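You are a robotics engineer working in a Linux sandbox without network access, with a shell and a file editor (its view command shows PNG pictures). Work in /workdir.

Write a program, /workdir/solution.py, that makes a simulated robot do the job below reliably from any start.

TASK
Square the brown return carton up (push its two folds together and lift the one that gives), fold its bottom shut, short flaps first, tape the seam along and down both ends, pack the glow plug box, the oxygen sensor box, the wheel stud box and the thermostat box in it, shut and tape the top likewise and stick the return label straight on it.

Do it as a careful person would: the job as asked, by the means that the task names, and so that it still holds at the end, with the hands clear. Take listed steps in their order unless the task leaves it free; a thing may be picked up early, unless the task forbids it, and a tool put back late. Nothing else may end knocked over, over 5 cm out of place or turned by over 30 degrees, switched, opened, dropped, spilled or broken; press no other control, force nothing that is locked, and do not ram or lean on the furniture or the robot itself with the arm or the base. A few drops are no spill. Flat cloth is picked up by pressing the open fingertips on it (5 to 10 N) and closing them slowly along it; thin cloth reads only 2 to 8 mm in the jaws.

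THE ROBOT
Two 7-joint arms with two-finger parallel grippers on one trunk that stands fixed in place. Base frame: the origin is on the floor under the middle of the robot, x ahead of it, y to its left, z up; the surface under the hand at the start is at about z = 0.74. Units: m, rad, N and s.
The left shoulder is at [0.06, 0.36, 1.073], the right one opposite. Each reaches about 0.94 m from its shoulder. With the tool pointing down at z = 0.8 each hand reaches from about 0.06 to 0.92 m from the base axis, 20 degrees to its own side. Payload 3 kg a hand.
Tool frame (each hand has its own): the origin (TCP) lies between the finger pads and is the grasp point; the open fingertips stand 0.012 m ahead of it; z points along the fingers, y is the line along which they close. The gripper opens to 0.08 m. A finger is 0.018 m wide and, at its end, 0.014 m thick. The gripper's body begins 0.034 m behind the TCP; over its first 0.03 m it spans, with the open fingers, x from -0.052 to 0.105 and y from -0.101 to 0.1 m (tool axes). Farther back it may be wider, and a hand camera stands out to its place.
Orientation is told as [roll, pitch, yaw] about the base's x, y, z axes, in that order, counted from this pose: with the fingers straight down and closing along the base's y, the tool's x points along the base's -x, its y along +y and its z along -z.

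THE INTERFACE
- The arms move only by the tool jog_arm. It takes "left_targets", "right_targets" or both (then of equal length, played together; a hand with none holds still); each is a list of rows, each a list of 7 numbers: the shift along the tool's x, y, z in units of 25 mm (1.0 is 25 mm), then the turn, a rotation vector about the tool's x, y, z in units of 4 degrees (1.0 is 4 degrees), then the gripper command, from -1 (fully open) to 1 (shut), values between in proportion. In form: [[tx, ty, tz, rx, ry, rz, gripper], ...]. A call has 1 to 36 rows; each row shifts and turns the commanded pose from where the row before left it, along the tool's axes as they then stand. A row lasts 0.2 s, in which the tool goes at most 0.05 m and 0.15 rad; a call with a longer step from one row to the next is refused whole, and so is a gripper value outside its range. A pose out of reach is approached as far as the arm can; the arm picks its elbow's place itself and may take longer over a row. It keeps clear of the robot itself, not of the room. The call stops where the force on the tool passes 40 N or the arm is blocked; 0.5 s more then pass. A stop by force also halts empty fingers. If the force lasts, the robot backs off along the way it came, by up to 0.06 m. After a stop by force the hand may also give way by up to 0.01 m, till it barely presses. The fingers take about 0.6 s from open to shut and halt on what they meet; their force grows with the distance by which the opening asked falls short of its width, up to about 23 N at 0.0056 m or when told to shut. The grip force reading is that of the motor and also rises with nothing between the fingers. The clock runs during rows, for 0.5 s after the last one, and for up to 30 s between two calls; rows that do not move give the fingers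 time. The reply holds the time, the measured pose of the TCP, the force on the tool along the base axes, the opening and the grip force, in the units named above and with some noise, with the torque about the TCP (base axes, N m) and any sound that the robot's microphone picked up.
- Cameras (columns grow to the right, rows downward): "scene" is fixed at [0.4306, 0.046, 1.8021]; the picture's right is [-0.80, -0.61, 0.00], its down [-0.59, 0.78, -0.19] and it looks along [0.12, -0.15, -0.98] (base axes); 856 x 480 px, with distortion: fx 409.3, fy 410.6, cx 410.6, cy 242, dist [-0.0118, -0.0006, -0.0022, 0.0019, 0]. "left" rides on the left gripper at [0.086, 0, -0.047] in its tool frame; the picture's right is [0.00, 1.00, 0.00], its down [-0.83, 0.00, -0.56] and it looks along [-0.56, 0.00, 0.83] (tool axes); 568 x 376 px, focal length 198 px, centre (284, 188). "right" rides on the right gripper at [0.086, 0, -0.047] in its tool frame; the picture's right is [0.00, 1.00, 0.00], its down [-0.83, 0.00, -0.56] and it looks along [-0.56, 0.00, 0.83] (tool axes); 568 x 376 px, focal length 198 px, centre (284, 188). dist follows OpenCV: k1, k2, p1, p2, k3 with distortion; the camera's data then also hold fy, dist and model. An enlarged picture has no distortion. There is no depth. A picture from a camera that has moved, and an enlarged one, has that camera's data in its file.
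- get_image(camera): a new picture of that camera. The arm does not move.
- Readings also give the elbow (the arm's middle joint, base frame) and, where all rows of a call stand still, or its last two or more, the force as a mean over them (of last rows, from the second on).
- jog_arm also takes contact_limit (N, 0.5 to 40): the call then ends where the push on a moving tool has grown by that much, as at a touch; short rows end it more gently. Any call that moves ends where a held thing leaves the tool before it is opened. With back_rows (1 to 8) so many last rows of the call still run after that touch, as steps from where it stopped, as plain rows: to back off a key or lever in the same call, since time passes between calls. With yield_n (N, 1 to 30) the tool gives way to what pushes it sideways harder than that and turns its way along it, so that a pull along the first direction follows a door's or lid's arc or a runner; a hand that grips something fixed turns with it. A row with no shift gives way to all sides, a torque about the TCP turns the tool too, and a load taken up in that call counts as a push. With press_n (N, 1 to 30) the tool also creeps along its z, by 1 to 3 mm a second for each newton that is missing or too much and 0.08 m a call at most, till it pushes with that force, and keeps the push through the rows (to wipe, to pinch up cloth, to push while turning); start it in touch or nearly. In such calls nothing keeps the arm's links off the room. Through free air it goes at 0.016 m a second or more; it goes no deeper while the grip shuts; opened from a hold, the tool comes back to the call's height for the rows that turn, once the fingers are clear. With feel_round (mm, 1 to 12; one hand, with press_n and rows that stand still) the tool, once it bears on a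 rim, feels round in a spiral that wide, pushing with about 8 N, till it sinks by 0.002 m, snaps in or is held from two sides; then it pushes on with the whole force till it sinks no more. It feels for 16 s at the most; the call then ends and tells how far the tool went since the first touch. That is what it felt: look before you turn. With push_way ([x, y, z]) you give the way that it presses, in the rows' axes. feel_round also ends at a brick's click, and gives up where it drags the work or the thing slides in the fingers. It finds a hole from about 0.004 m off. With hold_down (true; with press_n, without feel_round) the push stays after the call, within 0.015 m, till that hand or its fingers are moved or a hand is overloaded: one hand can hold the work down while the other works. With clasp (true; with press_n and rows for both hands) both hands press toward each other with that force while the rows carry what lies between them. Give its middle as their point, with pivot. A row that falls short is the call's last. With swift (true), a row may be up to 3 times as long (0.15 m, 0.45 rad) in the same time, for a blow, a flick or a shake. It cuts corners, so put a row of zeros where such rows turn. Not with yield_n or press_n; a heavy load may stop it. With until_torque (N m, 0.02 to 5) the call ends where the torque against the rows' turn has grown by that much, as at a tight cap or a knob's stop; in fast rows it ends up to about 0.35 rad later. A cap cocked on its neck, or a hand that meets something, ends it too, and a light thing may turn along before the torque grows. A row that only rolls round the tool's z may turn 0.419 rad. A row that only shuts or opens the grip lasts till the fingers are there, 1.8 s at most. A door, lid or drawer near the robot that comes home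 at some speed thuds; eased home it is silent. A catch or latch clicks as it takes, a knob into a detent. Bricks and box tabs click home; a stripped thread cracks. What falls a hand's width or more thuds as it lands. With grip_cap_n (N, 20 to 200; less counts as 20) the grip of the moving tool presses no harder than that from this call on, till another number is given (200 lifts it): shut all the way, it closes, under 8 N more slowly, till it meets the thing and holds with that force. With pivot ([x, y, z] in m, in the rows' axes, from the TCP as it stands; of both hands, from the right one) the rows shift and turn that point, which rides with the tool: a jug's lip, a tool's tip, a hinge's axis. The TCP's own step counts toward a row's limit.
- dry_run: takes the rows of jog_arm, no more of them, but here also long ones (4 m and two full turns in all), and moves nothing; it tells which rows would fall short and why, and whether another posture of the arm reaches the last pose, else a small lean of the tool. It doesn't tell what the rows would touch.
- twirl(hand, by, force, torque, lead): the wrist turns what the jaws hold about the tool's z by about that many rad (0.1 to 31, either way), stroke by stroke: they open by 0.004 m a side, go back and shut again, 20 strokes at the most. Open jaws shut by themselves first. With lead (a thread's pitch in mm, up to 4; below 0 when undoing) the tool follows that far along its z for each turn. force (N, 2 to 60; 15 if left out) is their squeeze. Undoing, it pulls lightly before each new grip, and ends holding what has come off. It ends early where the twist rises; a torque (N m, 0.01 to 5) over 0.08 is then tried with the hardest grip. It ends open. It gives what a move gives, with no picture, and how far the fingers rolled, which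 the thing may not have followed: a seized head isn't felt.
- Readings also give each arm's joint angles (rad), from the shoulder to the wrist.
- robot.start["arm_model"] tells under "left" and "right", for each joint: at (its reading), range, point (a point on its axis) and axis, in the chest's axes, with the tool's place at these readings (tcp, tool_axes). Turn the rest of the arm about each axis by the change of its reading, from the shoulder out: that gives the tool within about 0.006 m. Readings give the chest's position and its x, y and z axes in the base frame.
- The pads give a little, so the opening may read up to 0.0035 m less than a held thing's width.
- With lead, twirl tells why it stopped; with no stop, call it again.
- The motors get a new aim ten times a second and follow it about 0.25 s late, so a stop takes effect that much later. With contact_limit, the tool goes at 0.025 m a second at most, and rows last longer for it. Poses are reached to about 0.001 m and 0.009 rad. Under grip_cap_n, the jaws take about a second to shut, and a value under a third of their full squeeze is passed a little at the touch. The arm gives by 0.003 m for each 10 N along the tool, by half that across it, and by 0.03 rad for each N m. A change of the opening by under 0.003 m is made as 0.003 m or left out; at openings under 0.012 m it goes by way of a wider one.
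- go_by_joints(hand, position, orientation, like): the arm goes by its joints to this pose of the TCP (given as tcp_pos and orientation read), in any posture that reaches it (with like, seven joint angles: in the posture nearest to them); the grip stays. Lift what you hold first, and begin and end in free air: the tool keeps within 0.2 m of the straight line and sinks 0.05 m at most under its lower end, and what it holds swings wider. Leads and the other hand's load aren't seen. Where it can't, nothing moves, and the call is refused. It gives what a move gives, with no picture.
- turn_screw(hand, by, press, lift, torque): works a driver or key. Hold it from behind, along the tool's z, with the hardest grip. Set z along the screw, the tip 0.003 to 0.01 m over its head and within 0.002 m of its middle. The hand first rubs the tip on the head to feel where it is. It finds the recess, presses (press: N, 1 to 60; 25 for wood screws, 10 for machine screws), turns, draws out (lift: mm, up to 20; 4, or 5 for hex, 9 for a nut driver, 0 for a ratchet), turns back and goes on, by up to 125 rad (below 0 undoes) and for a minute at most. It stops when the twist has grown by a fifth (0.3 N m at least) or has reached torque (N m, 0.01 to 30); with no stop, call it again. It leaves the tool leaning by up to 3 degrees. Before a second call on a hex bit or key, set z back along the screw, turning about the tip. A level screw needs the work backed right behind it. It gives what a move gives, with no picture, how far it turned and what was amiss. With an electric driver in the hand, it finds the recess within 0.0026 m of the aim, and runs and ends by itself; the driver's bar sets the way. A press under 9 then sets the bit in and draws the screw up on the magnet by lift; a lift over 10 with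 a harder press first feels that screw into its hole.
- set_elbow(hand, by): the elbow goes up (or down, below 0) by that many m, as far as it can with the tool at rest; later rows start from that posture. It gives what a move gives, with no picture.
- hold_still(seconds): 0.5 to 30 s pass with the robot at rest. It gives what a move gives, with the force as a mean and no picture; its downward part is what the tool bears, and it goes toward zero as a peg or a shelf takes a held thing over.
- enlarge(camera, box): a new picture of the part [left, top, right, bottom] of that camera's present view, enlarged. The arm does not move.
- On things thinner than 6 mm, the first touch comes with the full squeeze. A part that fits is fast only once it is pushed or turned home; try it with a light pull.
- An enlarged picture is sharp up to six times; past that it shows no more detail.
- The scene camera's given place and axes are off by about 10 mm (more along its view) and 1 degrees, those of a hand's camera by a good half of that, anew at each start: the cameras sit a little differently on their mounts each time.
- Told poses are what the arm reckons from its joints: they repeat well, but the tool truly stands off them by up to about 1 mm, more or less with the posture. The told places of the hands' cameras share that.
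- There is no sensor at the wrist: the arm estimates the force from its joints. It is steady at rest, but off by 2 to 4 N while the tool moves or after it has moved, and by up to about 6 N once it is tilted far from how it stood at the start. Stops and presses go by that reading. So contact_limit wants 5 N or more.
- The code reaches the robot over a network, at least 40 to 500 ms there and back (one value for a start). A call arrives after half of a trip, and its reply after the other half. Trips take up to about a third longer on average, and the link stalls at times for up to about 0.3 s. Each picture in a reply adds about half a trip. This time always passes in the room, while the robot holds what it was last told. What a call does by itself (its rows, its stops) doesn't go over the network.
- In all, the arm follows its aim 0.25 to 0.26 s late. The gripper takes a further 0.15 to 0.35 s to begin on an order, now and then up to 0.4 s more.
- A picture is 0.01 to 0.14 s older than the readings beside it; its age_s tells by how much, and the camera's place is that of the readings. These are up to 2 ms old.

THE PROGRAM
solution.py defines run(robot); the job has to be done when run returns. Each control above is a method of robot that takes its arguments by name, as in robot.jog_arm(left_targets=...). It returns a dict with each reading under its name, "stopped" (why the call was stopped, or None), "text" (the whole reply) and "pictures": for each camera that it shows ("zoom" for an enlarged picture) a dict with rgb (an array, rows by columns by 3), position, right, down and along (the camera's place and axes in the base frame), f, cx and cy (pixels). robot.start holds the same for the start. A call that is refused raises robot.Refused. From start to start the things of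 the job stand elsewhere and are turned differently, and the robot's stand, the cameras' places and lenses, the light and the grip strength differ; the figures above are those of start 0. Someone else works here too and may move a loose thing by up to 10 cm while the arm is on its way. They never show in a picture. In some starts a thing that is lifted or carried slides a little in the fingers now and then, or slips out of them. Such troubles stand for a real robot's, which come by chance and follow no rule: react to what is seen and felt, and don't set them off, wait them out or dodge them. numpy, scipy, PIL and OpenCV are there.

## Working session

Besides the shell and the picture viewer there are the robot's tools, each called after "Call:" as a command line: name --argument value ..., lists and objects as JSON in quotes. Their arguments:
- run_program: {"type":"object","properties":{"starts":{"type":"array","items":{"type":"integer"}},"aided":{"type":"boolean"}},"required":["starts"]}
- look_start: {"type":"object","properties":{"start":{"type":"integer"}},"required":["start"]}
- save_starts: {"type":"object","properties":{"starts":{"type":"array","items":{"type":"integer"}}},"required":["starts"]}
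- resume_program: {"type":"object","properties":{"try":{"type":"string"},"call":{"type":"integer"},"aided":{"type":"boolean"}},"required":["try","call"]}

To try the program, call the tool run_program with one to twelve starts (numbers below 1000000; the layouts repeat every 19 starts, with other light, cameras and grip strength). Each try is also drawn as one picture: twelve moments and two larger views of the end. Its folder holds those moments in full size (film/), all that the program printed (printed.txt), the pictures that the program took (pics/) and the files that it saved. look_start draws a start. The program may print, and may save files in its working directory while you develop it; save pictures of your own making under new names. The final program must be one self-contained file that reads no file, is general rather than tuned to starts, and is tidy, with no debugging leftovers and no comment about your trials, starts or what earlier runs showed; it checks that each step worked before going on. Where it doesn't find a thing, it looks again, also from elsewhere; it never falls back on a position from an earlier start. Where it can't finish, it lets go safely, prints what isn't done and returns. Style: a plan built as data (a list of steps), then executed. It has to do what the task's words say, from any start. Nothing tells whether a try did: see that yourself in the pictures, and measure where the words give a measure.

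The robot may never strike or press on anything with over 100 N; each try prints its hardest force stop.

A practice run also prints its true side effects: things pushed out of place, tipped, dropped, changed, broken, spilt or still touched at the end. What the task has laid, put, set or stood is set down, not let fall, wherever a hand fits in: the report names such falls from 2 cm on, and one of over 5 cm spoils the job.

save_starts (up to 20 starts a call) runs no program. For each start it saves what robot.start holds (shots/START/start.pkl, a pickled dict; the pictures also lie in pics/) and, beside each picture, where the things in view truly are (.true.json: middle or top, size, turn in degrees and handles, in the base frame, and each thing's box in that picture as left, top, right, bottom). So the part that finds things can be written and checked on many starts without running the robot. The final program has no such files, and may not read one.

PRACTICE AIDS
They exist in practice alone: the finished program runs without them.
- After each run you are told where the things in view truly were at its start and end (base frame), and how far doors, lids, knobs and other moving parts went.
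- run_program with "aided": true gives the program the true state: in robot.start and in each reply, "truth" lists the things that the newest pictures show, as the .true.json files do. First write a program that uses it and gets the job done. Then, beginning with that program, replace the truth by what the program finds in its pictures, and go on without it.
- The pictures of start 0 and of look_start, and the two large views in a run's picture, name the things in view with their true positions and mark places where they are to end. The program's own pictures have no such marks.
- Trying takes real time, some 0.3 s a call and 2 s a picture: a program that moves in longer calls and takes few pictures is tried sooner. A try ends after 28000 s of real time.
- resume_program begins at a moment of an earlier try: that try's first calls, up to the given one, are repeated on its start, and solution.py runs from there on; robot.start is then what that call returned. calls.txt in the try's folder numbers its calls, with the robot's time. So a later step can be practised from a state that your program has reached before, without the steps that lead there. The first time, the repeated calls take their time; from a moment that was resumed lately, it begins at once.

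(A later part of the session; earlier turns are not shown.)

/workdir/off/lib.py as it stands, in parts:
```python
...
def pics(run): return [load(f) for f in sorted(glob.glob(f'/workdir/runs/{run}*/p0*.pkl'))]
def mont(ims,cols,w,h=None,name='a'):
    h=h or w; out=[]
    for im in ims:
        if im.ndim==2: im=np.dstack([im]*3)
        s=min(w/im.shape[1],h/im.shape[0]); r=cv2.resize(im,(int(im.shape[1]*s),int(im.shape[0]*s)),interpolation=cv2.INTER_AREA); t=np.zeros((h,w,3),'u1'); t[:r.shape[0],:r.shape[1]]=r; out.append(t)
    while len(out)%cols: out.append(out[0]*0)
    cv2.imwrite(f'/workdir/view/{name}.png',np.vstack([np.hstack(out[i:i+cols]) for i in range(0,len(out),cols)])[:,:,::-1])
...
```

Call:
run_program --starts '[58,59,61,62,64,65,66,67]' --aided true

```text
start 58: the program ran to its end; ended at 169 s after 124 calls; force stops 0; side effects: none; picture: runs/084_start58/film.png
truly, at the start (base frame, m): brown return carton middle [0.7, -0.065, 0.742], turned -90.0 degrees; glow plug box middle [0.552, 0.184, 0.754], turned 175.0 degrees; brown return carton inside top [0.655, -0.065, 0.828], turned -90.0 degrees; oxygen sensor box middle [0.688, 0.144, 0.762], turned -120.0 degrees; wheel stud box middle [0.594, 0.322, 0.76], turned -155.0 degrees; thermostat box middle [0.68, 0.349, 0.765], turned -151.0 degrees; return label middle [0.805, 0.195, 0.815], turned -90.0 degrees; brown return carton back bottom flap middle [0.606, -0.235, 0.752], turned to 0.0 degrees (shut 90.0, open 0.0); brown return carton front bottom flap middle [0.606, -0.065, 0.742], turned to 0.0 degrees (shut 90.0, open 0.0); brown return carton left bottom flap middle [0.61, -0.03, 0.749], turned to 0.0 degrees (shut 90.0, open 0.0); brown return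 carton back wall middle [0.7, -0.235, 0.752], turned to 178.0 degrees (shut 90.0, open 0.0); brown return carton left wall middle [0.7, -0.03, 0.749], turned to 2.0 degrees (shut 90.0, open 0.0); label feeder middle [0.831, 0.195, 0.777], turned -90.0 degrees; brown return carton back top flap middle [0.794, -0.235, 0.752], turned to 0.0 degrees (shut 90.0, open 0.0); brown return carton front top flap middle [0.794, -0.065, 0.742], turned to 0.0 degrees (shut 90.0, open 0.0); brown return carton left top flap middle [0.79, -0.03, 0.749], turned to 0.0 degrees (shut 90.0, open 0.0)
truly, at the end (base frame, m): brown return carton middle [0.7, -0.065, 0.742], turned -90.0 degrees; glow plug box middle [0.552, 0.184, 0.754], turned 175.0 degrees; brown return carton inside top [0.655, -0.065, 0.828], turned -90.0 degrees; oxygen sensor box middle [0.788, 0.339, 0.762], turned -74.0 degrees; wheel stud box middle [0.594, 0.322, 0.76], turned -155.0 degrees; thermostat box middle [0.68, 0.349, 0.765], turned -151.0 degrees; return label middle [0.805, 0.195, 0.815], turned -90.0 degrees
truly, parts that move: brown return carton back bottom flap turns from 90 (shut) to 0 (open) degrees: 0 at the start, 0 to 0 on the way, 0 at the end; brown return carton front bottom flap turns from 90 (shut) to 0 (open) degrees: 0 at the start, 0 to 0 on the way, 0 at the end; brown return carton left bottom flap turns from 90 (shut) to 0 (open) degrees: 0 at the start, 0 to 0 on the way, 0 at the end; brown return carton back wall turns from 90 (shut) to 0 (open) degrees: 178 at the start, 178 to 178 on the way, 178 at the end; brown return carton left wall turns from 90 (shut) to 0 (open) degrees: 2 at the start, 2 to 2 on the way, 2 at the end; brown return carton back top flap turns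 from 90 (shut) to 0 (open) degrees: 0 at the start, 0 to 0 on the way, 0 at the end; brown return carton front top flap turns from 90 (shut) to 0 (open) degrees: 0 at the start, 0 to 0 on the way, 0 at the end; brown return carton left top flap turns from 90 (shut) to 0 (open) degrees: 0 at the start, 0 to 0 on the way, 0 at the end
square the carton up: the fingers did not get a proper hold
square the carton up: a move was cut short: stopped in row 3 (left hand): the force on the tool changed by as much as was asked; the commanded pose now lies on the row's line, as far along as the tool got
square the carton up: a move was cut short: stopped in row 3 (left hand): the force on the tool changed by as much as was asked; the commanded pose now lies on the row's line, as far along as the tool got
square the carton up: a move was cut short: stopped in row 14 (left hand): the held thing left the tool; the commanded pose is now the measured one

start 59: the program ran to its end; ended at 930 s after 530 calls; force stops 0; side effects: pr gun on the floor; picture: runs/084_start59/film.png
truly, at the start (base frame, m): brown return carton middle [0.501, -0.104, 0.742], turned -84.0 degrees; glow plug box middle [0.536, 0.109, 0.754], turned -47.0 degrees; brown return carton inside top [0.456, -0.109, 0.828], turned -84.0 degrees; oxygen sensor box middle [0.714, 0.286, 0.762], turned 155.0 degrees; wheel stud box middle [0.445, 0.316, 0.76], turned 45.0 degrees; thermostat box middle [0.596, 0.247, 0.765], turned -112.0 degrees; return label middle [0.69, 0.112, 0.815], turned -97.0 degrees; brown return carton front top flap middle [0.594, -0.094, 0.742], turned to 0.0 degrees (shut 90.0, open 0.0); brown return carton left top flap middle [0.586, -0.06, 0.749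], turned to 0.0 degrees (shut 90.0, open 0.0); brown return carton left wall middle [0.497, -0.069, 0.749], turned to 2.0 degrees (shut 90.0, open 0.0); brown return carton back top flap middle [0.612, -0.263, 0.752], turned to 0.0 degrees (shut 90.0, open 0.0); brown return carton back wall middle [0.519, -0.273, 0.752], turned to 178.0 degrees (shut 90.0, open 0.0); brown return carton left bottom flap middle [0.407, -0.079, 0.749], turned to 0.0 degrees (shut 90.0, open 0.0); brown return carton front bottom flap middle [0.407, -0.115, 0.742], turned to 0.0 degrees (shut 90.0, open 0.0); brown return carton back bottom flap middle [0.426, -0.283, 0.752], turned to 0.0 degrees (shut 90.0, open 0.0); label feeder middle [0.716, 0.109, 0.777], turned -97.0 degrees
truly, at the end (base frame, m): brown return carton middle [0.665, -0.197, 0.792], turned -86.0 degrees; glow plug box middle [0.58, -0.127, 0.761], turned 4.0 degrees; brown return carton inside top [0.578, -0.204, 0.748], turned -86.0 degrees; oxygen sensor box middle [0.577, -0.28, 0.77], turned 4.0 degrees; wheel stud box middle [0.554, -0.207, 0.763], turned -85.0 degrees; thermostat box middle [0.623, -0.202, 0.768], turned 95.0 degrees; return label middle [0.69, 0.112, 0.815], turned -97.0 degrees; brown return carton right top flap middle [0.583, -0.286, 0.839], turned to 90.0 degrees (shut 90.0, open 0.0)
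truly, parts that move: brown return carton front top flap turns from 90 (shut) to 0 (open) degrees: 0 at the start, -71.4 to 90.3 on the way, 90.3 at the end; brown return carton left top flap turns from 90 (shut) to 0 (open) degrees: 0 at the start, -83.2 to 101.2 on the way, 90 at the end; brown return carton left wall turns from 90 (shut) to 0 (open) degrees: 2 at the start, 2 to 133.4 on the way, 87.7 at the end; brown return carton back top flap turns from 90 (shut) to 0 (open) degrees: 0 at the start, -94.4 to 90.3 on the way, 90.3 at the end; brown return carton back wall turns from 90 (shut) to 0 (open) degrees: 178 at the start, 46.6 to 178 on the way, 92.3 at the end; brown return carton left bottom flap turns from 90 (shut) to 0 (open) degrees: 0 at the start, -0.7 to 145.4 on the way, 89.7 at the end; brown return carton front bottom flap turns from 90 (shut) to 0 (open) degrees: 0 at the start, 0 to 90.3 on the way, 90 at the end; brown return carton back bottom flap turns from 90 (shut) to 0 (open) degrees: 0 at the start, 0 to 90.3 on the way, 90 at the end
tape the top: a move was cut short: left hand out of reach, approached as far as the arm can: row 4 (row 4: the arm would meet the other arm; short by 0.011 m and 0.0 rad)
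tape the top: a move was cut short: stopped in row 33 (right hand): the held thing left the tool; the commanded pose is now the measured one
tape the top: the tape gun is nowhere to be seen
tape the top: the tape gun is nowhere to be seen

start 61: the program ran to its end; ended at 162 s after 130 calls; force stops 0; side effects: none; picture: runs/084_start61/film.png
truly, at the start (base frame, m): glow plug box middle [0.521, 0.25, 0.754], turned -32.0 degrees; brown return carton inside top [0.507, -0.266, 0.828], turned -87.0 degrees; oxygen sensor box middle [0.6, 0.103, 0.762], turned 95.0 degrees; wheel stud box middle [0.697, 0.169, 0.76], turned 36.0 degrees; thermostat box middle [0.586, -0.064, 0.765], turned -24.0 degrees; return label middle [0.722, 0.003, 0.815], turned -74.0 degrees; brown return carton left wall middle [0.55, -0.229, 0.749], turned to 2.0 degrees (shut 90.0, open 0.0); brown return carton back wall middle [0.56, -0.433, 0.752], turned to 178.0 degrees (shut 90.0, open 0.0); brown return carton left top flap middle [0.64, -0.224, 0.749], turned to 0.0 degrees (shut 90.0, open 0.0); brown return carton left bottom flap middle [0.46, -0.233, 0.749], turned to 0.0 degrees (shut 90.0, open 0.0); brown return carton front top flap middle [0.645, -0.259, 0.742], turned to 0.0 degrees (shut 90.0, open 0.0); brown return carton front bottom flap middle [0.458, -0.268, 0.742], turned to 0.0 degrees (shut 90.0, open 0.0); brown return carton back top flap middle [0.653, -0.429, 0.752], turned to 0.0 degrees (shut 90.0, open 0.0); brown return carton back bottom flap middle [0.466, -0.438, 0.752], turned to 0.0 degrees (shut 90.0, open 0.0); brown return carton right wall middle [0.561, -0.469, 0.745], turned to 2.0 degrees (shut 90.0,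 open 0.0); brown return carton right top flap middle [0.651, -0.464, 0.745], turned to -0.0 degrees (shut 90.0, open 0.0)
truly, at the end (base frame, m): brown return carton middle [0.552, -0.264, 0.742], turned -87.0 degrees; glow plug box middle [0.521, 0.25, 0.754], turned -32.0 degrees; brown return carton inside top [0.507, -0.266, 0.828], turned -87.0 degrees; oxygen sensor box middle [0.6, 0.103, 0.762], turned 95.0 degrees; wheel stud box middle [0.697, 0.169, 0.76], turned 36.0 degrees; thermostat box middle [0.586, -0.064, 0.765], turned -24.0 degrees; return label middle [0.722, 0.003, 0.815], turned -74.0 degrees; brown return carton back bottom flap middle [0.466, -0.438, 0.752], turned to 0.0 degrees (shut 90.0, open 0.0); brown return carton right bottom flap middle [0.472, -0.473, 0.745], turned to -0.0 degrees (shut 90.0, open 0.0); brown return carton right wall middle [0.561, -0.469, 0.745], turned to 2.0 degrees (shut 90.0, open 0.0); brown return carton back wall middle [0.56, -0.433, 0.752], turned to 178.0 degrees (shut 90.0, open 0.0)
truly, parts that move: brown return carton left wall turns from 90 (shut) to 0 (open) degrees: 2 at the start, 2 to 2 on the way, 2 at the end; brown return carton back wall turns from 90 (shut) to 0 (open) degrees: 178 at the start, 178 to 178 on the way, 178 at the end; brown return carton left top flap turns from 90 (shut) to 0 (open) degrees: 0 at the start, 0 to 0 on the way, 0 at the end; brown return carton left bottom flap turns from 90 (shut) to 0 (open) degrees: 0 at the start, 0 to 0 on the way, 0 at the end; brown return carton front top flap turns from 90 (shut) to 0 (open) degrees: 0 at the start, 0 to 0 on the way, 0 at the end; brown return carton front bottom flap turns from 90 (shut) to 0 (open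) degrees: 0 at the start, 0 to 0 on the way, 0 at the end; brown return carton back top flap turns from 90 (shut) to 0 (open) degrees: 0 at the start, 0 to 0 on the way, 0 at the end; brown return carton back bottom flap turns from 90 (shut) to 0 (open) degrees: 0 at the start, 0 to 0 on the way, 0 at the end
check the cameras: the scene camera does not make out the fingers
check the cameras: a move was cut short: left hand out of reach, approached as far as the arm can: row 3 (row 3: the arm is stretched; short by 0.021 m and 0.0 rad)
check the cameras: the left hand finds no way to its goal
check the cameras: the left hand finds no way to its goal

start 62: the program ran to its end; ended at 1071 s after 560 calls; force stops 0; side effects: none; picture: runs/084_start62/film.png
truly, at the start (base frame, m): brown return carton middle [0.683, -0.201, 0.742], turned -89.0 degrees; glow plug box middle [0.507, 0.062, 0.754], turned 46.0 degrees; brown return carton inside top [0.638, -0.202, 0.828], turned -89.0 degrees; oxygen sensor box middle [0.744, -0.025, 0.762], turned -5.0 degrees; wheel stud box middle [0.539, 0.178, 0.76], turned -129.0 degrees; thermostat box middle [0.621, 0.009, 0.765], turned 96.0 degrees; return label middle [0.729, 0.139, 0.815], turned -117.0 degrees; brown return carton back bottom flap middle [0.593, -0.374, 0.752], turned to 0.0 degrees (shut 90.0, open 0.0); brown return carton front bottom flap middle [0.589, -0.204, 0.742], turned to 0.0 degrees (shut 90.0, open 0.0); brown return carton left bottom flap middle [0.592, -0.168, 0.749], turned to 0.0 degrees (shut 90.0, open 0.0); label feeder middle [0.752, 0.127, 0.777], turned -117.0 degrees; brown return carton back wall middle [0.687, -0.371, 0.752], turned to 178.0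 degrees (shut 90.0, open 0.0); brown return carton left wall middle [0.682, -0.166, 0.749], turned to 2.0 degrees (shut 90.0, open 0.0); brown return carton back top flap middle [0.781, -0.369, 0.752], turned to 0.0 degrees (shut 90.0, open 0.0); brown return carton front top flap middle [0.777, -0.199, 0.742], turned to 0.0 degrees (shut 90.0, open 0.0); brown return carton left top flap middle [0.772, -0.164, 0.749], turned to 0.0 degrees (shut 90.0, open 0.0)
truly, at the end (base frame, m): brown return carton middle [0.665, -0.186, 0.792], turned -85.0 degrees; glow plug box middle [0.581, -0.119, 0.761], turned 5.0 degrees; brown return carton inside top [0.579, -0.193, 0.748], turned -85.0 degrees; oxygen sensor box middle [0.581, -0.269, 0.77], turned 9.0 degrees; wheel stud box middle [0.558, -0.195, 0.764], turned 95.0 degrees; thermostat box middle [0.625, 0.24, 0.765], turned 96.0 degrees; return label middle [0.729, 0.139, 0.815], turned -117.0 degrees; brown return carton right top flap middle [0.593, -0.348, 0.87], turned to -45.3 degrees (shut 90.0, open 0.0); brown return carton back top flap middle [0.458, -0.21, 0.869], turned to -53.3 degrees (shut 90.0, open 0.0)
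truly, parts that move: brown return carton back bottom flap turns from 90 (shut) to 0 (open) degrees: 0 at the start, 0 to 90.3 on the way, 90.2 at the end; brown return carton front bottom flap turns from 90 (shut) to 0 (open) degrees: 0 at the start, 0 to 90.3 on the way, 90.2 at the end; brown return carton left bottom flap turns from 90 (shut) to 0 (open) degrees: 0 at the start, -0.9 to 147.1 on the way, 89.9 at the end; brown return carton back wall turns from 90 (shut) to 0 (open) degrees: 178 at the start, 46.9 to 178 on the way, 92.2 at the end; brown return carton left wall turns from 90 (shut) to 0 (open) degrees: 2 at the start, 2 to 133.1 on the way, 87.8 at the end; brown return carton back top flap turns from 90 (shut) to 0 (open) degrees: 0 at the start, -95.4 to 2 on the way, -53.3 at the end; brown return carton front top flap turns from 90 (shut) to 0 (open) degrees: 0 at the start, -74 to 0.9 on the way, -40.7 at the end; brown return carton left top flap turns from 90 (shut) to 0 (open) degrees: 0 at the start, -83.1 to 0.6 on the way, -45.4 at the end
pack the thermostat box: the thermostat box is not where it seems to be
pack the thermostat box: the thermostat box is not where it seems to be
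pack the thermostat box: the thermostat box is not where it seems to be
pack the thermostat box: the thermostat box is not where it seems to be

start 64: the program ran to its end; ended at 776 s after 456 calls; force stops 0; side effects: none; picture: runs/084_start64/film.png
truly, at the start (base frame, m): brown return carton middle [0.631, -0.091, 0.742], turned -91.0 degrees; glow plug box middle [0.407, -0.154, 0.754], turned 36.0 degrees; brown return carton inside top [0.586, -0.09, 0.828], turned -91.0 degrees; oxygen sensor box middle [0.484, 0.095, 0.762], turned -94.0 degrees; wheel stud box middle [0.397, 0.2, 0.76], turned -68.0 degrees; thermostat box middle [0.423, -0.03, 0.765], turned -48.0 degrees; return label middle [0.632, 0.117, 0.815], turned -69.0 degrees; brown return carton back wall middle [0.627, -0.261, 0.752], turned to 178.0 degrees (shut 90.0, open 0.0); brown return carton back bottom flap middle [0.533, -0.259, 0.752], turned to 0.0 degrees (shut 90.0, open 0.0); brown return carton back top flap middle [0.721, -0.263, 0.752], turned to 0.0 degrees (shut 90.0, open 0.0); label feeder middle [0.656, 0.126, 0.777], turned -69.0 degrees; brown return carton front bottom flap middle [0.537, -0.089, 0.742], turned to 0.0 degrees (shut 90.0, open 0.0); brown return carton left wall middle [0.632, -0.056, 0.749], turned to 2.0 degrees (shut 90.0, open 0.0); brown return carton front top flap middle [0.725, -0.093, 0.742], turned to 0.0 degrees (shut 90.0, open 0.0); brown return carton left bottom flap middle [0.542, -0.054, 0.749], turned to 0.0 degrees (shut 90.0, open 0.0); brown return carton left top flap middle [0.722, -0.058, 0.749], turned to 0.0 degrees (shut 90.0, open 0.0)
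truly, at the end (base frame, m): brown return carton middle [0.647, -0.19, 0.792], turned -85.0 degrees; glow plug box middle [0.563, -0.127, 0.761], turned 3.0 degrees; brown return carton inside top [0.561, -0.197, 0.748], turned -85.0 degrees; oxygen sensor box middle [0.566, -0.278, 0.77], turned -170.0 degrees; wheel stud box middle [0.397, 0.2, 0.76], turned -68.0 degrees; thermostat box middle [0.411, 0.06, 0.765], turned -48.0 degrees; return label middle [0.632, 0.117, 0.815], turned -69.0 degrees; brown return carton right top flap middle [0.576, -0.352, 0.87], turned to -44.7 degrees (shut 90.0, open 0.0); brown return carton back top flap middle [0.441, -0.214, 0.869], turned to -52.9 degrees (shut 90.0, open 0.0)
truly, parts that move: brown return carton back wall turns from 90 (shut) to 0 (open) degrees: 178 at the start, 46 to 178 on the way, 92.2 at the end; brown return carton back bottom flap turns from 90 (shut) to 0 (open) degrees: 0 at the start, 0 to 90.3 on the way, 90.2 at the end; brown return carton back top flap turns from 90 (shut) to 0 (open) degrees: 0 at the start, -95.2 to 1.7 on the way, -52.9 at the end; brown return carton front bottom flap turns from 90 (shut) to 0 (open) degrees: 0 at the start, 0 to 90.3 on the way, 90.2 at the end; brown return carton left wall turns from 90 (shut) to 0 (open) degrees: 2 at the start, 2 to 134 on the way, 87.8 at the end; brown return carton front top flap turns from 90 (shut) to 0 (open) degrees: 0 at the start, -72.9 to 0.5 on the way, -39.9 at the end; brown return carton left bottom flap turns from 90 (shut) to 0 (open) degrees: 0 at the start, -1.2 to 146.7 on the way, 89.9 at the end; brown return carton left top flap turns from 90 (shut) to 0 (open) degrees: 0 at the start, -83.8 to 0.9 on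 the way, -45.7 at the end
pack the oxygen sensor box: the oxygen sensor box does not show in the carton
pack the oxygen sensor box: a move was cut short: left hand out of reach, approached as far as the arm can: row 3 (row 3: the arm is stretched; short by 0.017 m and 0.0 rad)
pack the oxygen sensor box: a move was cut short: left hand out of reach, approached as far as the arm can: row 3 (row 3: the arm is stretched; short by 0.017 m and 0.0 rad)
pack the oxygen sensor box: a move was cut short: left hand out of reach, approached as far as the arm can: row 3 (row 3: the arm is stretched; short by 0.017 m and 0.0 rad)

start 65: the program ran to its end; ended at 716 s after 453 calls; force stops 0; side effects: none; picture: runs/084_start65/film.png
truly, at the start (base frame, m): brown return carton middle [0.742, -0.166, 0.742], turned -93.0 degrees; glow plug box middle [0.603, 0.112, 0.754], turned -115.0 degrees; brown return carton inside top [0.698, -0.164, 0.828], turned -93.0 degrees; oxygen sensor box middle [0.635, 0.235, 0.762], turned -16.0 degrees; wheel stud box middle [0.738, 0.109, 0.76], turned 43.0 degrees; thermostat box middle [0.726, 0.011, 0.765], turned -116.0 degrees; return label middle [0.874, 0.045, 0.815], turned -105.0 degrees; brown return carton front bottom flap middle [0.649, -0.161, 0.742], turned to 0.0 degrees (shut 90.0, open 0.0); brown return carton back bottom flap middle [0.64, -0.331, 0.752], turned to 0.0 degrees (shut 90.0, open 0.0); brown return carton left bottom flap middle [0.654, -0.126, 0.749], turned to 0.0 degrees (shut 90.0, open 0.0); brown return carton right bottom flap middle [0.642, -0.366, 0.745], turned to -0.0 degrees (shut 90.0, open 0.0); brown return carton back wall middle [0.734, -0.336, 0.752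], turned to 178.0 degrees (shut 90.0, open 0.0); brown return carton left wall middle [0.744, -0.131, 0.749], turned to 2.0 degrees (shut 90.0, open 0.0); brown return carton left top flap middle [0.834, -0.136, 0.749], turned to 0.0 degrees (shut 90.0, open 0.0); brown return carton front top flap middle [0.836, -0.171, 0.742], turned to 0.0 degrees (shut 90.0, open 0.0); brown return carton back top flap middle [0.827, -0.341, 0.752], turned to 0.0 degrees (shut 90.0, open 0.0)
truly, at the end (base frame, m): brown return carton middle [0.56, -0.159, 0.876], turned -81.0 degrees; glow plug box middle [0.75, 0.24, 0.754], turned -115.0 degrees; brown return carton inside top [0.646, -0.145, 0.921], turned -81.0 degrees; oxygen sensor box middle [0.635, 0.235, 0.762], turned -16.0 degrees; wheel stud box middle [0.83, 0.18, 0.76], turned -3.0 degrees; thermostat box middle [0.69, 0.32, 0.765], turned -116.0 degrees; return label middle [0.874, 0.045, 0.815], turned -105.0 degrees
truly, parts that move: brown return carton front bottom flap turns from 90 (shut) to 0 (open) degrees: 0 at the start, 0 to 90.3 on the way, 90.3 at the end; brown return carton back bottom flap turns from 90 (shut) to 0 (open) degrees: 0 at the start, 0 to 90.3 on the way, 90.3 at the end; brown return carton left bottom flap turns from 90 (shut) to 0 (open) degrees: 0 at the start, -1.4 to 147.3 on the way, 90 at the end; brown return carton right bottom flap turns from 90 (shut) to 0 (open) degrees: -0 at the start, -0 to 144.8 on the way, 90 at the end; brown return carton back wall turns from 90 (shut) to 0 (open) degrees: 178 at the start, 46.9 to 178 on the way, 92.3 at the end; brown return carton left wall turns from 90 (shut) to 0 (open) degrees: 2 at the start, 2 to 133.1 on the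 way, 87.7 at the end; brown return carton left top flap turns from 90 (shut) to 0 (open) degrees: 0 at the start, 0 to 0 on the way, 0 at the end; brown return carton front top flap turns from 90 (shut) to 0 (open) degrees: 0 at the start, -0.2 to 1.2 on the way, 0.8 at the end
tape the bottom: a move was cut short: right hand out of reach, approached as far as the arm can: row 6 (row 6: the arm would meet the other arm; short by 0.005 m and 0.0 rad)
tape the bottom: a move was cut short: right hand out of reach, approached as far as the arm can: row 5 (row 5: the arm would meet the other arm; short by 0.005 m and 0.0 rad)
tape the bottom: a move was cut short: right hand out of reach, approached as far as the arm can: row 5 (row 5: the arm would meet the other arm; short by 0.005 m and 0.0 rad)
tape the bottom: a move was cut short: right hand out of reach, approached as far as the arm can: row 4 (row 4: the arm would meet the other arm; short by 0.005 m and 0.0 rad)

start 66: the program ran to its end; ended at 381 s after 283 calls; force stops 0; side effects: none; picture: runs/084_start66/film.png
truly, at the start (base frame, m): brown return carton middle [0.6, -0.115, 0.742], turned -90.0 degrees; glow plug box middle [0.446, 0.271, 0.754], turned -112.0 degrees; brown return carton inside top [0.555, -0.115, 0.828], turned -90.0 degrees; oxygen sensor box middle [0.683, 0.274, 0.762], turned 120.0 degrees; wheel stud box middle [0.542, 0.318, 0.76], turned -87.0 degrees; thermostat box middle [0.564, 0.074, 0.765], turned -117.0 degrees; return label middle [0.705, 0.145, 0.815], turned -90.0 degrees; brown return carton left bottom flap middle [0.51, -0.08, 0.749], turned to 0.0 degrees (shut 90.0, open 0.0); brown return carton front bottom flap middle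 [0.506, -0.115, 0.742], turned to 0.0 degrees (shut 90.0, open 0.0); brown return carton left wall middle [0.6, -0.08, 0.749], turned to 2.0 degrees (shut 90.0, open 0.0); brown return carton back bottom flap middle [0.506, -0.285, 0.752], turned to 0.0 degrees (shut 90.0, open 0.0); brown return carton back wall middle [0.6, -0.285, 0.752], turned to 178.0 degrees (shut 90.0, open 0.0); label feeder middle [0.731, 0.145, 0.777], turned -90.0 degrees; brown return carton left top flap middle [0.69, -0.08, 0.749], turned to 0.0 degrees (shut 90.0, open 0.0); brown return carton front top flap middle [0.694, -0.115, 0.742], turned to 0.0 degrees (shut 90.0, open 0.0); brown return carton back top flap middle [0.694, -0.285, 0.752], turned to 0.0 degrees (shut 90.0, open 0.0)
truly, at the end (base frame, m): brown return carton middle [0.498, -0.208, 0.876], turned -80.0 degrees; glow plug box middle [0.446, 0.271, 0.754], turned -112.0 degrees; brown return carton inside top [0.584, -0.193, 0.921], turned -80.0 degrees; oxygen sensor box middle [0.683, 0.274, 0.762], turned 120.0 degrees; wheel stud box middle [0.542, 0.318, 0.76], turned -87.0 degrees; thermostat box middle [0.566, 0.22, 0.765], turned -117.0 degrees; return label middle [0.705, 0.145, 0.815], turned -90.0 degrees; red tape gun middle [0.546, -0.645, 0.767], turned 146.0 degrees; brown return carton front bottom flap middle [0.532, -0.202, 0.954], turned to 52.2 degrees (shut 90.0, open 0.0); brown return carton right wall middle [0.606, -0.316, 0.876], turned to 87.7 degrees (shut 90.0, open 0.0); brown return carton right bottom flap middle [0.599, -0.273, 0.922], turned to 91.5 degrees (shut 90.0, open 0.0)
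truly, parts that move: brown return carton left bottom flap turns from 90 (shut) to 0 (open) degrees: 0 at the start, -1.5 to 142.1 on the way, 88.9 at the end; brown return carton front bottom flap turns from 90 (shut) to 0 (open) degrees: 0 at the start, 0 to 90.3 on the way, 52.2 at the end; brown return carton left wall turns from 90 (shut) to 0 (open) degrees: 2 at the start, 2 to 134.8 on the way, 87.7 at the end; brown return carton back bottom flap turns from 90 (shut) to 0 (open) degrees: 0 at the start, 0 to 90.3 on the way, 51.7 at the end; brown return carton back wall turns from 90 (shut) to 0 (open) degrees: 178 at the start, 45.2 to 178 on the way, 92.3 at the end; brown return carton left top flap turns from 90 (shut) to 0 (open) degrees: 0 at the start, 0 to 0 on the way, 0 at the end; brown return carton front top flap turns from 90 (shut) to 0 (open) degrees: 0 at the start, 0 to 0.6 on the way, 0.1 at the end; brown return carton back top flap turns from 90 (shut) to 0 (open) degrees: 0 at the start, 0 to 1.9 on the way, 1.2 at the end
tape the bottom: a move was cut short: stopped in row 7 (right hand): the held thing left the tool; the commanded pose is now the measured one
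tape the bottom: the tape gun is nowhere to be seen
tape the bottom: the tape gun is nowhere to be seen
tape the bottom: the tape gun is nowhere to be seen

start 67: the program ran to its end; ended at 357 s after 254 calls; force stops 0; side effects: none; picture: runs/084_start67/film.png
truly, at the start (base frame, m): brown return carton middle [0.69, -0.203, 0.742], turned -74.0 degrees; glow plug box middle [0.593, 0.064, 0.754], turned -88.0 degrees; brown return carton inside top [0.647, -0.216, 0.828], turned -74.0 degrees; oxygen sensor box middle [0.706, 0.0, 0.762], turned 163.0 degrees; wheel stud box middle [0.717, 0.093, 0.76], turned 92.0 degrees; thermostat box middle [0.681, 0.289, 0.765], turned 15.0 degrees; return label middle [0.83, 0.093, 0.815], turned -88.0 degrees; brown return carton left bottom flap middle [0.594, -0.195, 0.749], turned to 0.0 degrees (shut 90.0, open 0.0); brown return carton front bottom flap middle [0.6, -0.23, 0.742], turned to 0.0 degrees (shut 90.0, open 0.0); brown return carton left wall middle [0.68, -0.169, 0.749], turned to 2.0 degrees (shut 90.0, open 0.0); brown return carton back bottom flap middle [0.648, -0.393, 0.752], turned to 0.0 degrees (shut 90.0, open 0.0); brown return carton back wall middle [0.738, -0.366, 0.752], turned to 178.0 degrees (shut 90.0, open 0.0); brown return carton left top flap middle [0.766, -0.144, 0.749], turned to 0.0 degrees (shut 90.0, open 0.0); brown return carton front top flap middle [0.78, -0.176, 0.742], turned to 0.0 degrees (shut 90.0, open 0.0); label feeder middle [0.856, 0.094, 0.777], turned -88.0 degrees; brown return carton back top flap middle [0.828, -0.339, 0.752], turned to 0.0 degrees (shut 90.0, open 0.0)
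truly, at the end (base frame, m): brown return carton middle [0.544, -0.174, 0.876], turned -80.0 degrees; glow plug box middle [0.58, 0.24, 0.754], turned -88.0 degrees; brown return carton inside top [0.63, -0.158, 0.921], turned -80.0 degrees; oxygen sensor box middle [0.801, 0.259, 0.762], turned 163.0 degrees; wheel stud box middle [0.701, 0.16, 0.76], turned 92.0 degrees; thermostat box middle [0.681, 0.289, 0.765], turned 15.0 degrees; return label middle [0.83, 0.093, 0.815], turned -88.0 degrees
truly, parts that move: brown return carton left bottom flap turns from 90 (shut) to 0 (open) degrees: 0 at the start, -0.9 to 146.1 on the way, 89.1 at the end; brown return carton front bottom flap turns from 90 (shut) to 0 (open) degrees: 0 at the start, 0 to 82.3 on the way, 47.7 at the end; brown return carton left wall turns from 90 (shut) to 0 (open) degrees: 2 at the start, 2 to 135 on the way, 87.7 at the end; brown return carton back bottom flap turns from 90 (shut) to 0 (open) degrees: 0 at the start, 0 to 86.3 on the way, 50.2 at the end; brown return carton back wall turns from 90 (shut) to 0 (open) degrees: 178 at the start, 45 to 178 on the way, 92.3 at the end; brown return carton left top flap turns from 90 (shut) to 0 (open) degrees: 0 at the start, 0 to 0 on the way, 0 at the end; brown return carton front top flap turns from 90 (shut) to 0 (open) degrees: 0 at the start, 0 to 1.1 on the way, 0.7 at the end; brown return carton back top flap turns from 90 (shut) to 0 (open) degrees: 0 at the start, 0 to 2.8 on the way, 1.7 at the end
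tape the bottom: a move was cut short: right hand out of reach, approached as far as the arm can: row 4 (row 4: the arm is stretched; short by 0.03 m and 0.0 rad)
tape the bottom: a move was cut short: right hand out of reach, approached as far as the arm can: row 4 (row 4: the arm is stretched; short by 0.03 m and 0.0 rad)
tape the bottom: a move was cut short: right hand out of reach, approached as far as the arm can: row 4 (row 4: the arm is stretched; short by 0.031 m and 0.0 rad)
tape the bottom: a move was cut short: right hand out of reach, approached as far as the arm can: row 4 (row 4: the arm is stretched; short by 0.03 m and 0.0 rad)
```

```bash
cd /workdir; dev/LL 22 58; dev/LL 12 61 | cut -c1-160; dev/LL 32 59; dev/LL 14 66
```

```text
##### 084_start58
#45   MOVED oxygen sensor box [-2 22 -1] 1
#47 t=48 grip | l e=[1,0,0] F=[0,-1,2] g=0.0
TROUBLE the fingers did not get a proper hold
#49   S trouble47 carton=[700,-65,742]/-90/0 glow=[552,184,754]/175/0
changed oxygen sensor box
#65   see oxygen sensor box hover room 6 err [-0.  3.] 0
#67   !jog_arm stopped in row 3 (left hand): F changed by as much as was asked
TROUBLE a move was cut short: stopped in row 3 (left hand): the force on the tool changed by as much as was asked; the commanded pose now lies on the row's line, as far along as the tool got
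#69   S trouble67 carton=[700,-65,742]/-90/0 glow=[552,184,754]/175/0
#83   see oxygen sensor box hover room 6 err [-0.  3.] -1
#85   !jog_arm stopped in row 3 (left hand): F changed by as much as was asked
TROUBLE a move was cut short: stopped in row 3 (left hand): the force on the tool changed by as much as was asked; the commanded pose now lies on the row's line, as far along as the tool got
#87   S trouble85 carton=[700,-65,742]/-90/0 glow=[552,184,754]/175/0
#105 t=141 grip | l e=[2,0,2] F=[0,0,4] g=48.8/18
#108   !jog_arm stopped in row 14 (left hand): the held thing left the tool
TROUBLE a move was cut short: stopped in row 14 (left hand): the held thing left the tool; the commanded pose is now the measured one
#110   S trouble108 carton=[700,-65,742]/-90/0 glow=[552,184,754]/175/0
Traceback (most recent call last):
<run_path>.Trouble: GAVE UP

#124   S fail carton=[700,-65,742]/-90/0 glow=[552,184,754]/175/0
END 124 t=168
##### 084_start61
#82   S trouble80 carton=[552,-264,742]/-87/0 oxygen=[600,103,762]/95/0 red=[690,-632,769]/7/0 thermostat=[586,-64,765]/-24/0 wheel=[697,169,760]/36/0
#108   !dry_run left hand would fall short: row 6 (row 6: the arm is stretched; short by 0.022 m and 0.0 rad; no clear posture reaches the last pose from here)
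#109   !dry_run left hand would fall short: row 4, 5, 6 (row 4: the arm would meet the other arm; short by 0.008 m and 0.0 rad; no clear posture reaches the las
   by joints left
   REFUSED go_by_joints it found no way there; nothing moved
TROUBLE the left hand finds no way to its goal
#112   S trouble110 carton=[552,-264,742]/-87/0 oxygen=[600,103,762]/95/0 red=[690,-632,769]/7/0 thermostat=[586,-64,765]/-24/0 wheel=[697,169,760]/36/0
Traceback (most recent call last):
<run_path>.Trouble: GAVE UP

#128   S fail carton=[552,-264,742]/-87/0 oxygen=[600,103,762]/95/0 thermostat=[586,-64,765]/-24/0 wheel=[697,169,760]/36/0
END 128 t=162
##### 084_start59
#367 t=645 short | l e=[0,-3,3] F=[2,-3,3] g=80.1 | r e=[0,2,1] F=[0,3,4] g=80.1
#373   top half shut: [11.  4.] -3 fit 0.977 skew 2 [ 63.  61. -48. -40.] err [-3. -1.] 0.5 | btf=-52 ftf=-39 ltf=55 lw=88 rtf=56
== 16 fold the long top flaps @ 373 t=656.0
#378   MOVED carton [13  1  0] 1
#380 t=674 far80 | l e=[0,-2,3] F=[-1,1,3] g=0.0 | r e=[3,-1,4] F=[4,0,10] g=79.9
#386 t=691 near | l e=[3,-1,6] F=[6,0,8] g=80.1 | r e=[0,0,8] F=[-4,-1,20] g=80.1
#392   top folded: [15.  6.] -2 fit 0.963 skew 1 [94. 89. 46. 56.] err [ 1. -1.] 1.8 | btf=50 ftf=53 ltf=89 lw=88 rtf=89
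== 17 tape the top @ 392 t=707.2
#402 t=719 grip | r e=[0,0,0] F=[-2,0,2] g=21.9/41
#422 t=754 hold | l e=[2,-2,12] F=[0,3,18] g=79.1
  wall d=0.0 F=3.0 True
  seam z=0.2 F=14.1 True  seam z=1.7 F=6.7 True  seam z=1.0 F=11.5 True
  seam z=1.5 F=9.9 True  seam z=1.8 F=8.3 True  seam z=1.6 F=11.4 True
#453   !jog_arm left hand out of reach, approached as far as the arm can: row 4 (row 4: the arm would meet the other arm; short by 0.011 m and 0.0 rad)
TROUBLE a move was cut short: left hand out of reach, approached as far as the arm can: row 4 (row 4: the arm would meet the other arm; short by 0.011 m and 0.0 rad)
#455   S trouble453 btf=90 carton=[87,-1,52]/-86/90 ftf=90 glow=[9,77,21]/4/0 lbf=90 ltf=90 lw=88 oxygen=[-9,-75,30]/4/0 red=[1,259,201]/-84/90 rtf=90 thermostat=[44,-2,28]/95/0 wheel=[-25,0,23]/-85/0
#464   !jog_arm heard: snap
#466   !jog_arm heard: thud, thud | stopped in row 33 (right hand): the held thing left the tool
TROUBLE a move was cut short: stopped in row 33 (right hand): the held thing left the tool; the commanded pose is now the measured one
#467   MOVED red tape gun [-26 -34 -18] 60
#468   S trouble466 btf=90 carton=[87,-1,52]/-86/90 ftf=90 glow=[9,77,21]/4/0 oxygen=[-9,-75,30]/4/0 red=[-62,-640,29]/148/157 rtf=90 thermostat=[44,-2,28]/95/0 wheel=[-25,0,23]/-85/0
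#479   top folded: [15.  7.] -3 fit 0.954 skew 1 [95. 89. 65. 60.] err [1. 1.] 1.1 | btf=90 ftf=90 ltf=90 lw=88 rtf=90
TROUBLE the tape gun is nowhere to be seen
#495   S trouble493 btf=90 carton=[86,-1,52]/-86/90 fbf=90 ftf=90 glow=[8,76,21]/4/0 lbf=90 ltf=90 lw=88 oxygen=[-9,-76,30]/4/0 rtf=90 thermostat=[44,-2,28]/95/0 wheel=[-25,-1,23]/-85/0
#504   top folded: [16.  7.] -3 fit 0.956 skew 0 [91. 88. 64. 62.] err [1. 0.] 1.5 | btf=90 ftf=90 ltf=90 lw=88 rtf=90
TROUBLE the tape gun is nowhere to be seen
#520   S trouble518 btf=90 carton=[86,-2,52]/-86/90 fbf=90 ftf=90 glow=[8,76,21]/4/0 lbf=90 ltf=90 lw=88 oxygen=[-10,-76,30]/4/0 rtf=90 thermostat=[44,-3,28]/95/0 wheel=[-26,-1,23]/-85/0
Traceback (most recent call last):
<run_path>.Trouble: GAVE UP

#530   S fail carton=[86,-2,52]/-86/90 glow=[8,76,21]/4/0 oxygen=[-10,-76,30]/4/0 rtf=90 thermostat=[44,-3,28]/95/0 wheel=[-26,-1,23]/-85/0
END 530 t=929
##### 084_start66
#208   bottom folded: [9. 2.] 3 fit 0.954 skew -6 [95. 92. 58. 54.] err [ 0. -4.] 1.3 | bbf=52 fbf=52 lbf=89 lw=88 rbf=92
TROUBLE the tape gun is nowhere to be seen
#223   S trouble221 bbf=52 carton=[-86,6,136]/-80/90 fbf=52 lbf=89 lw=88 rbf=92
#232   bottom folded: [9. 2.] 3 fit 0.951 skew -4 [93. 92. 61. 52.] err [-1. -3.] 0.9 | bbf=52 fbf=52 lbf=89 lw=88 rbf=92
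TROUBLE the tape gun is nowhere to be seen
#248   S trouble246 bbf=52 carton=[-86,5,136]/-80/90 fbf=52 lbf=89 lw=88 rbf=92
#257   bottom folded: [9. 2.] 2 fit 0.953 skew -4 [96. 93. 60. 53.] err [-1. -4.] 0.3 | bbf=52 fbf=52 lbf=89 lw=88 rbf=92
TROUBLE the tape gun is nowhere to be seen
#273   S trouble271 bbf=52 carton=[-86,4,136]/-80/90 fbf=52 lbf=89 lw=88 rbf=92
Traceback (most recent call last):
<run_path>.Trouble: GAVE UP

#283   S fail carton=[-86,4,136]/-80/90 fbf=52 rbf=92
END 283 t=381
```

```bash
cd /workdir && grep -n -B6 -A3 "held thing left" runs/084_start66/log.txt | sed 's/ @@.*//' | cut -c1-200 | head -14; grep -h "SLID\|MOVED\|astray\|by joints" runs/084_*/log.txt | grep -v "MOVED carton" | cut -c1-100; python3 - <<'E'
exec(open('off/lib.py').read())
ims=[]
P=[d for d in pics('084_start66') if d['tag'].startswith('tape')]
for d in P[:12]: print(d['kw'], d['tag'], [ (t['centre'],t['yaw'],t.get('tilt')) for n,t in d['all'].items() if 'gun' in n])
mont([d['pic']['rgb'] for d in P[2:11]],3,520,340)
E
```

```text
22-== 6 fold the long bottom flaps RESUME 133 t=187.2
23-#138 t=198 long | l e=[-2,-2,5] F=[-2,-4,11] g=79.9 | r e=[1,-1,4] F=[2,2,8] g=79.9
24-#144   bottom folded: [6. 7.] 2 fit 0.952 skew -4 [93. 91. 56. 54.] err [ 0. -3.] 0.7 | bbf=50 fbf=47 lbf=88 lw=89 rbf=92
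25-== 7 tape the bottom RESUME 144 t=213.8
26-#157 t=227 grip | r e=[0,-2,-1] F=[0,2,2] g=22.1/38
27-#178 t=260 hold | l e=[2,0,11] F=[-2,1,21] g=79.0
28:#179   !jog_arm heard: thud | stopped in row 7 (right hand): the held thing left the tool
29:TROUBLE a move was cut short: stopped in row 7 (right hand): the held thing left the tool; the commanded pose is now the measured one
30-#181   S trouble179 bbf=85 carton=[-86,4,136]/-81/90 fbf=85 lbf=90 lw=89 rbf=92
31-#185   MOVED red tape gun [ -73 -120 -289] 52
32-#190   !dry_run right hand would fall short: row 3, 4, 5, 6 (row 3: joint 5, 6 at its end (1 is at the shoulder); short by 0.006 m and 0.175 rad; another posture of the arm reaches the last pose)
#44   MOVED oxygen sensor box [-6 61  1] 1
#45   MOVED oxygen sensor box [-2 22 -1] 1
#467   MOVED red tape gun [-26 -34 -18] 60
   by joints left
   by joints left
   by joints left
   astray {'left': array([-3., -0., -5.])}
   by joints left
   by joints left
   by joints left
   astray {'left': array([ 1., -2., -8.])}
   astray {'right': array([-0.,  3., -6.])}
   astray {'right': array([-1.,  3., -6.])}
   astray {'left': array([-0., -1., -7.])}
   astray {'left': array([-1., -1., -5.])}
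   astray {'right': array([-4.,  1., -5.])}
   astray {'left': array([ 2.,  0., -6.])}
   astray {'right': array([-2.,  2., -4.])}
#185   MOVED red tape gun [ -73 -120 -289] 52
   by joints right
   astray {'left': array([ 1., -1., -5.])}
   by joints right
   by joints right
   by joints right
   by joints right
{'camera': 'scene'} tape the bottom [([0.614, -0.538, 0.769], 5.0, 0)]
{'camera': 'scene'} tape the bottom [([0.614, -0.538, 0.769], 5.0, 0)]
{'camera': 'scene', 'box': [518, 329, 770, 480]} tape the bottom [([0.614, -0.538, 0.769], 5.0, 0)]
{'camera': 'right'} tape the bottom [([0.614, -0.538, 0.769], 5.0, 0)]
{'camera': 'right'} tape the bottom [([0.614, -0.538, 0.769], 5.0, 0)]
{'camera': 'scene'} tape the bottom [([0.628, -0.485, 1.057], 100.0, 90)]
{'camera': 'scene', 'box': [129, 138, 837, 480]} tape the bottom [([0.628, -0.485, 1.057], 100.0, 90)]
{'camera': 'scene', 'box': [294, 149, 679, 480]} tape the bottom [([0.553, -0.61, 0.767], 151.0, 176)]
{'camera': 'scene'} tape the bottom [([0.553, -0.61, 0.767], 151.0, 176)]
{'camera': 'scene', 'box': [297, 151, 682, 480]} tape the bottom [([0.551, -0.617, 0.767], 150.0, 175)]
{'camera': 'scene'} tape the bottom [([0.551, -0.617, 0.767], 150.0, 175)]
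{'camera': 'right'} tape the bottom [([0.551, -0.619, 0.767], 150.0, 175)]
```

View /workdir/view/a.png

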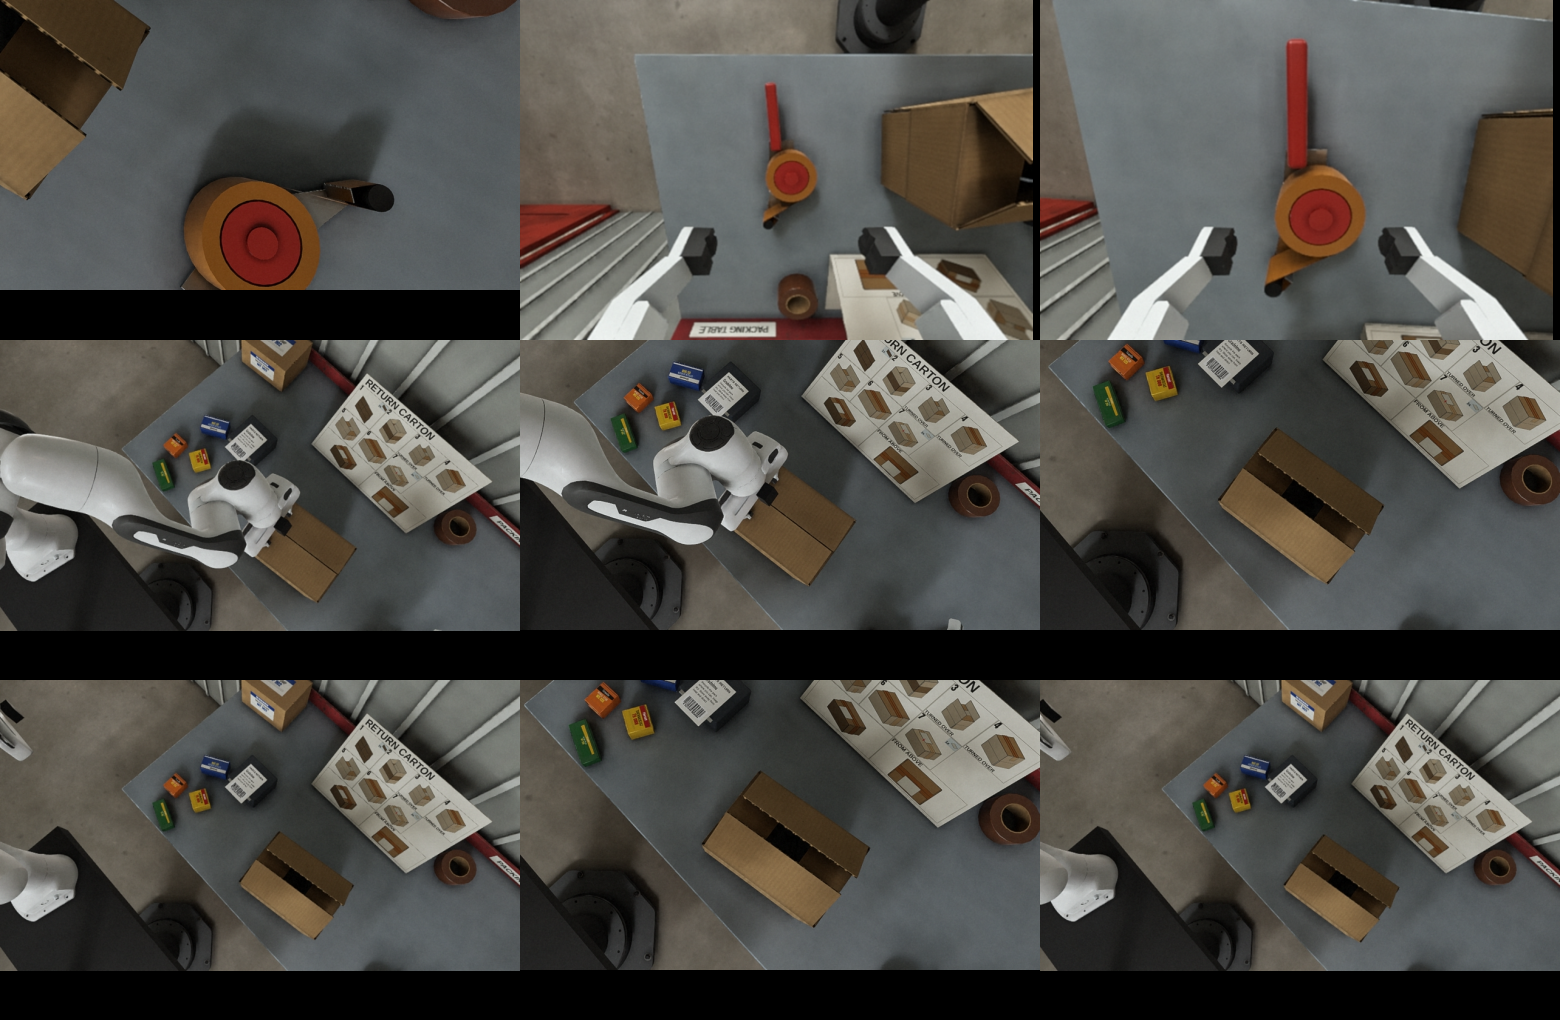

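```bash
cd /workdir && ls runs/084_start66 | grep -v "pkl$" | head -20; sed -n 176,183p runs/084_start66/calls.txt | cut -c1-200; grep -l "held thing left" runs/*/log.txt | while read f; do echo $f $(grep -c "!jog_arm.*held thing left" $f); done; python3 - <<'E'
exec(open('off/lib.py').read())
ims=[]
for r in ('084_start66','084_start59'):
    P=pics(r)
    ims+=[d['pic']['rgb'] for d in P if d['tag']=='held' and d['kw']['camera']=='right']
P=[d for d in pics('084_start66') if d['kw']['camera']=='right'][-3:]
ims+=[d['pic']['rgb'] for d in P]
mont(ims,3,500,330)
E
```

```text
calls.txt
fail.png
film
film.png
log.txt
pics
printed.txt
solution.py
trouble179.png
trouble221.png
trouble246.png
trouble271.png
176 258.2 s jog_arm
177 258.9 s jog_arm
178 259.7 s jog_arm
179 262.0 s jog_arm
180 262.1 s get_image
181 262.1 s enlarge
182 263.0 s jog_arm
183 264.9 s jog_arm
runs/023_start12/log.txt 0
runs/035_start12/log.txt 1
runs/036_start12/log.txt 1
runs/059_start12/log.txt 1
runs/061_start12/log.txt 1
runs/062_start12/log.txt 2
runs/084_start58/log.txt 1
runs/084_start59/log.txt 1
runs/084_start66/log.txt 1
```

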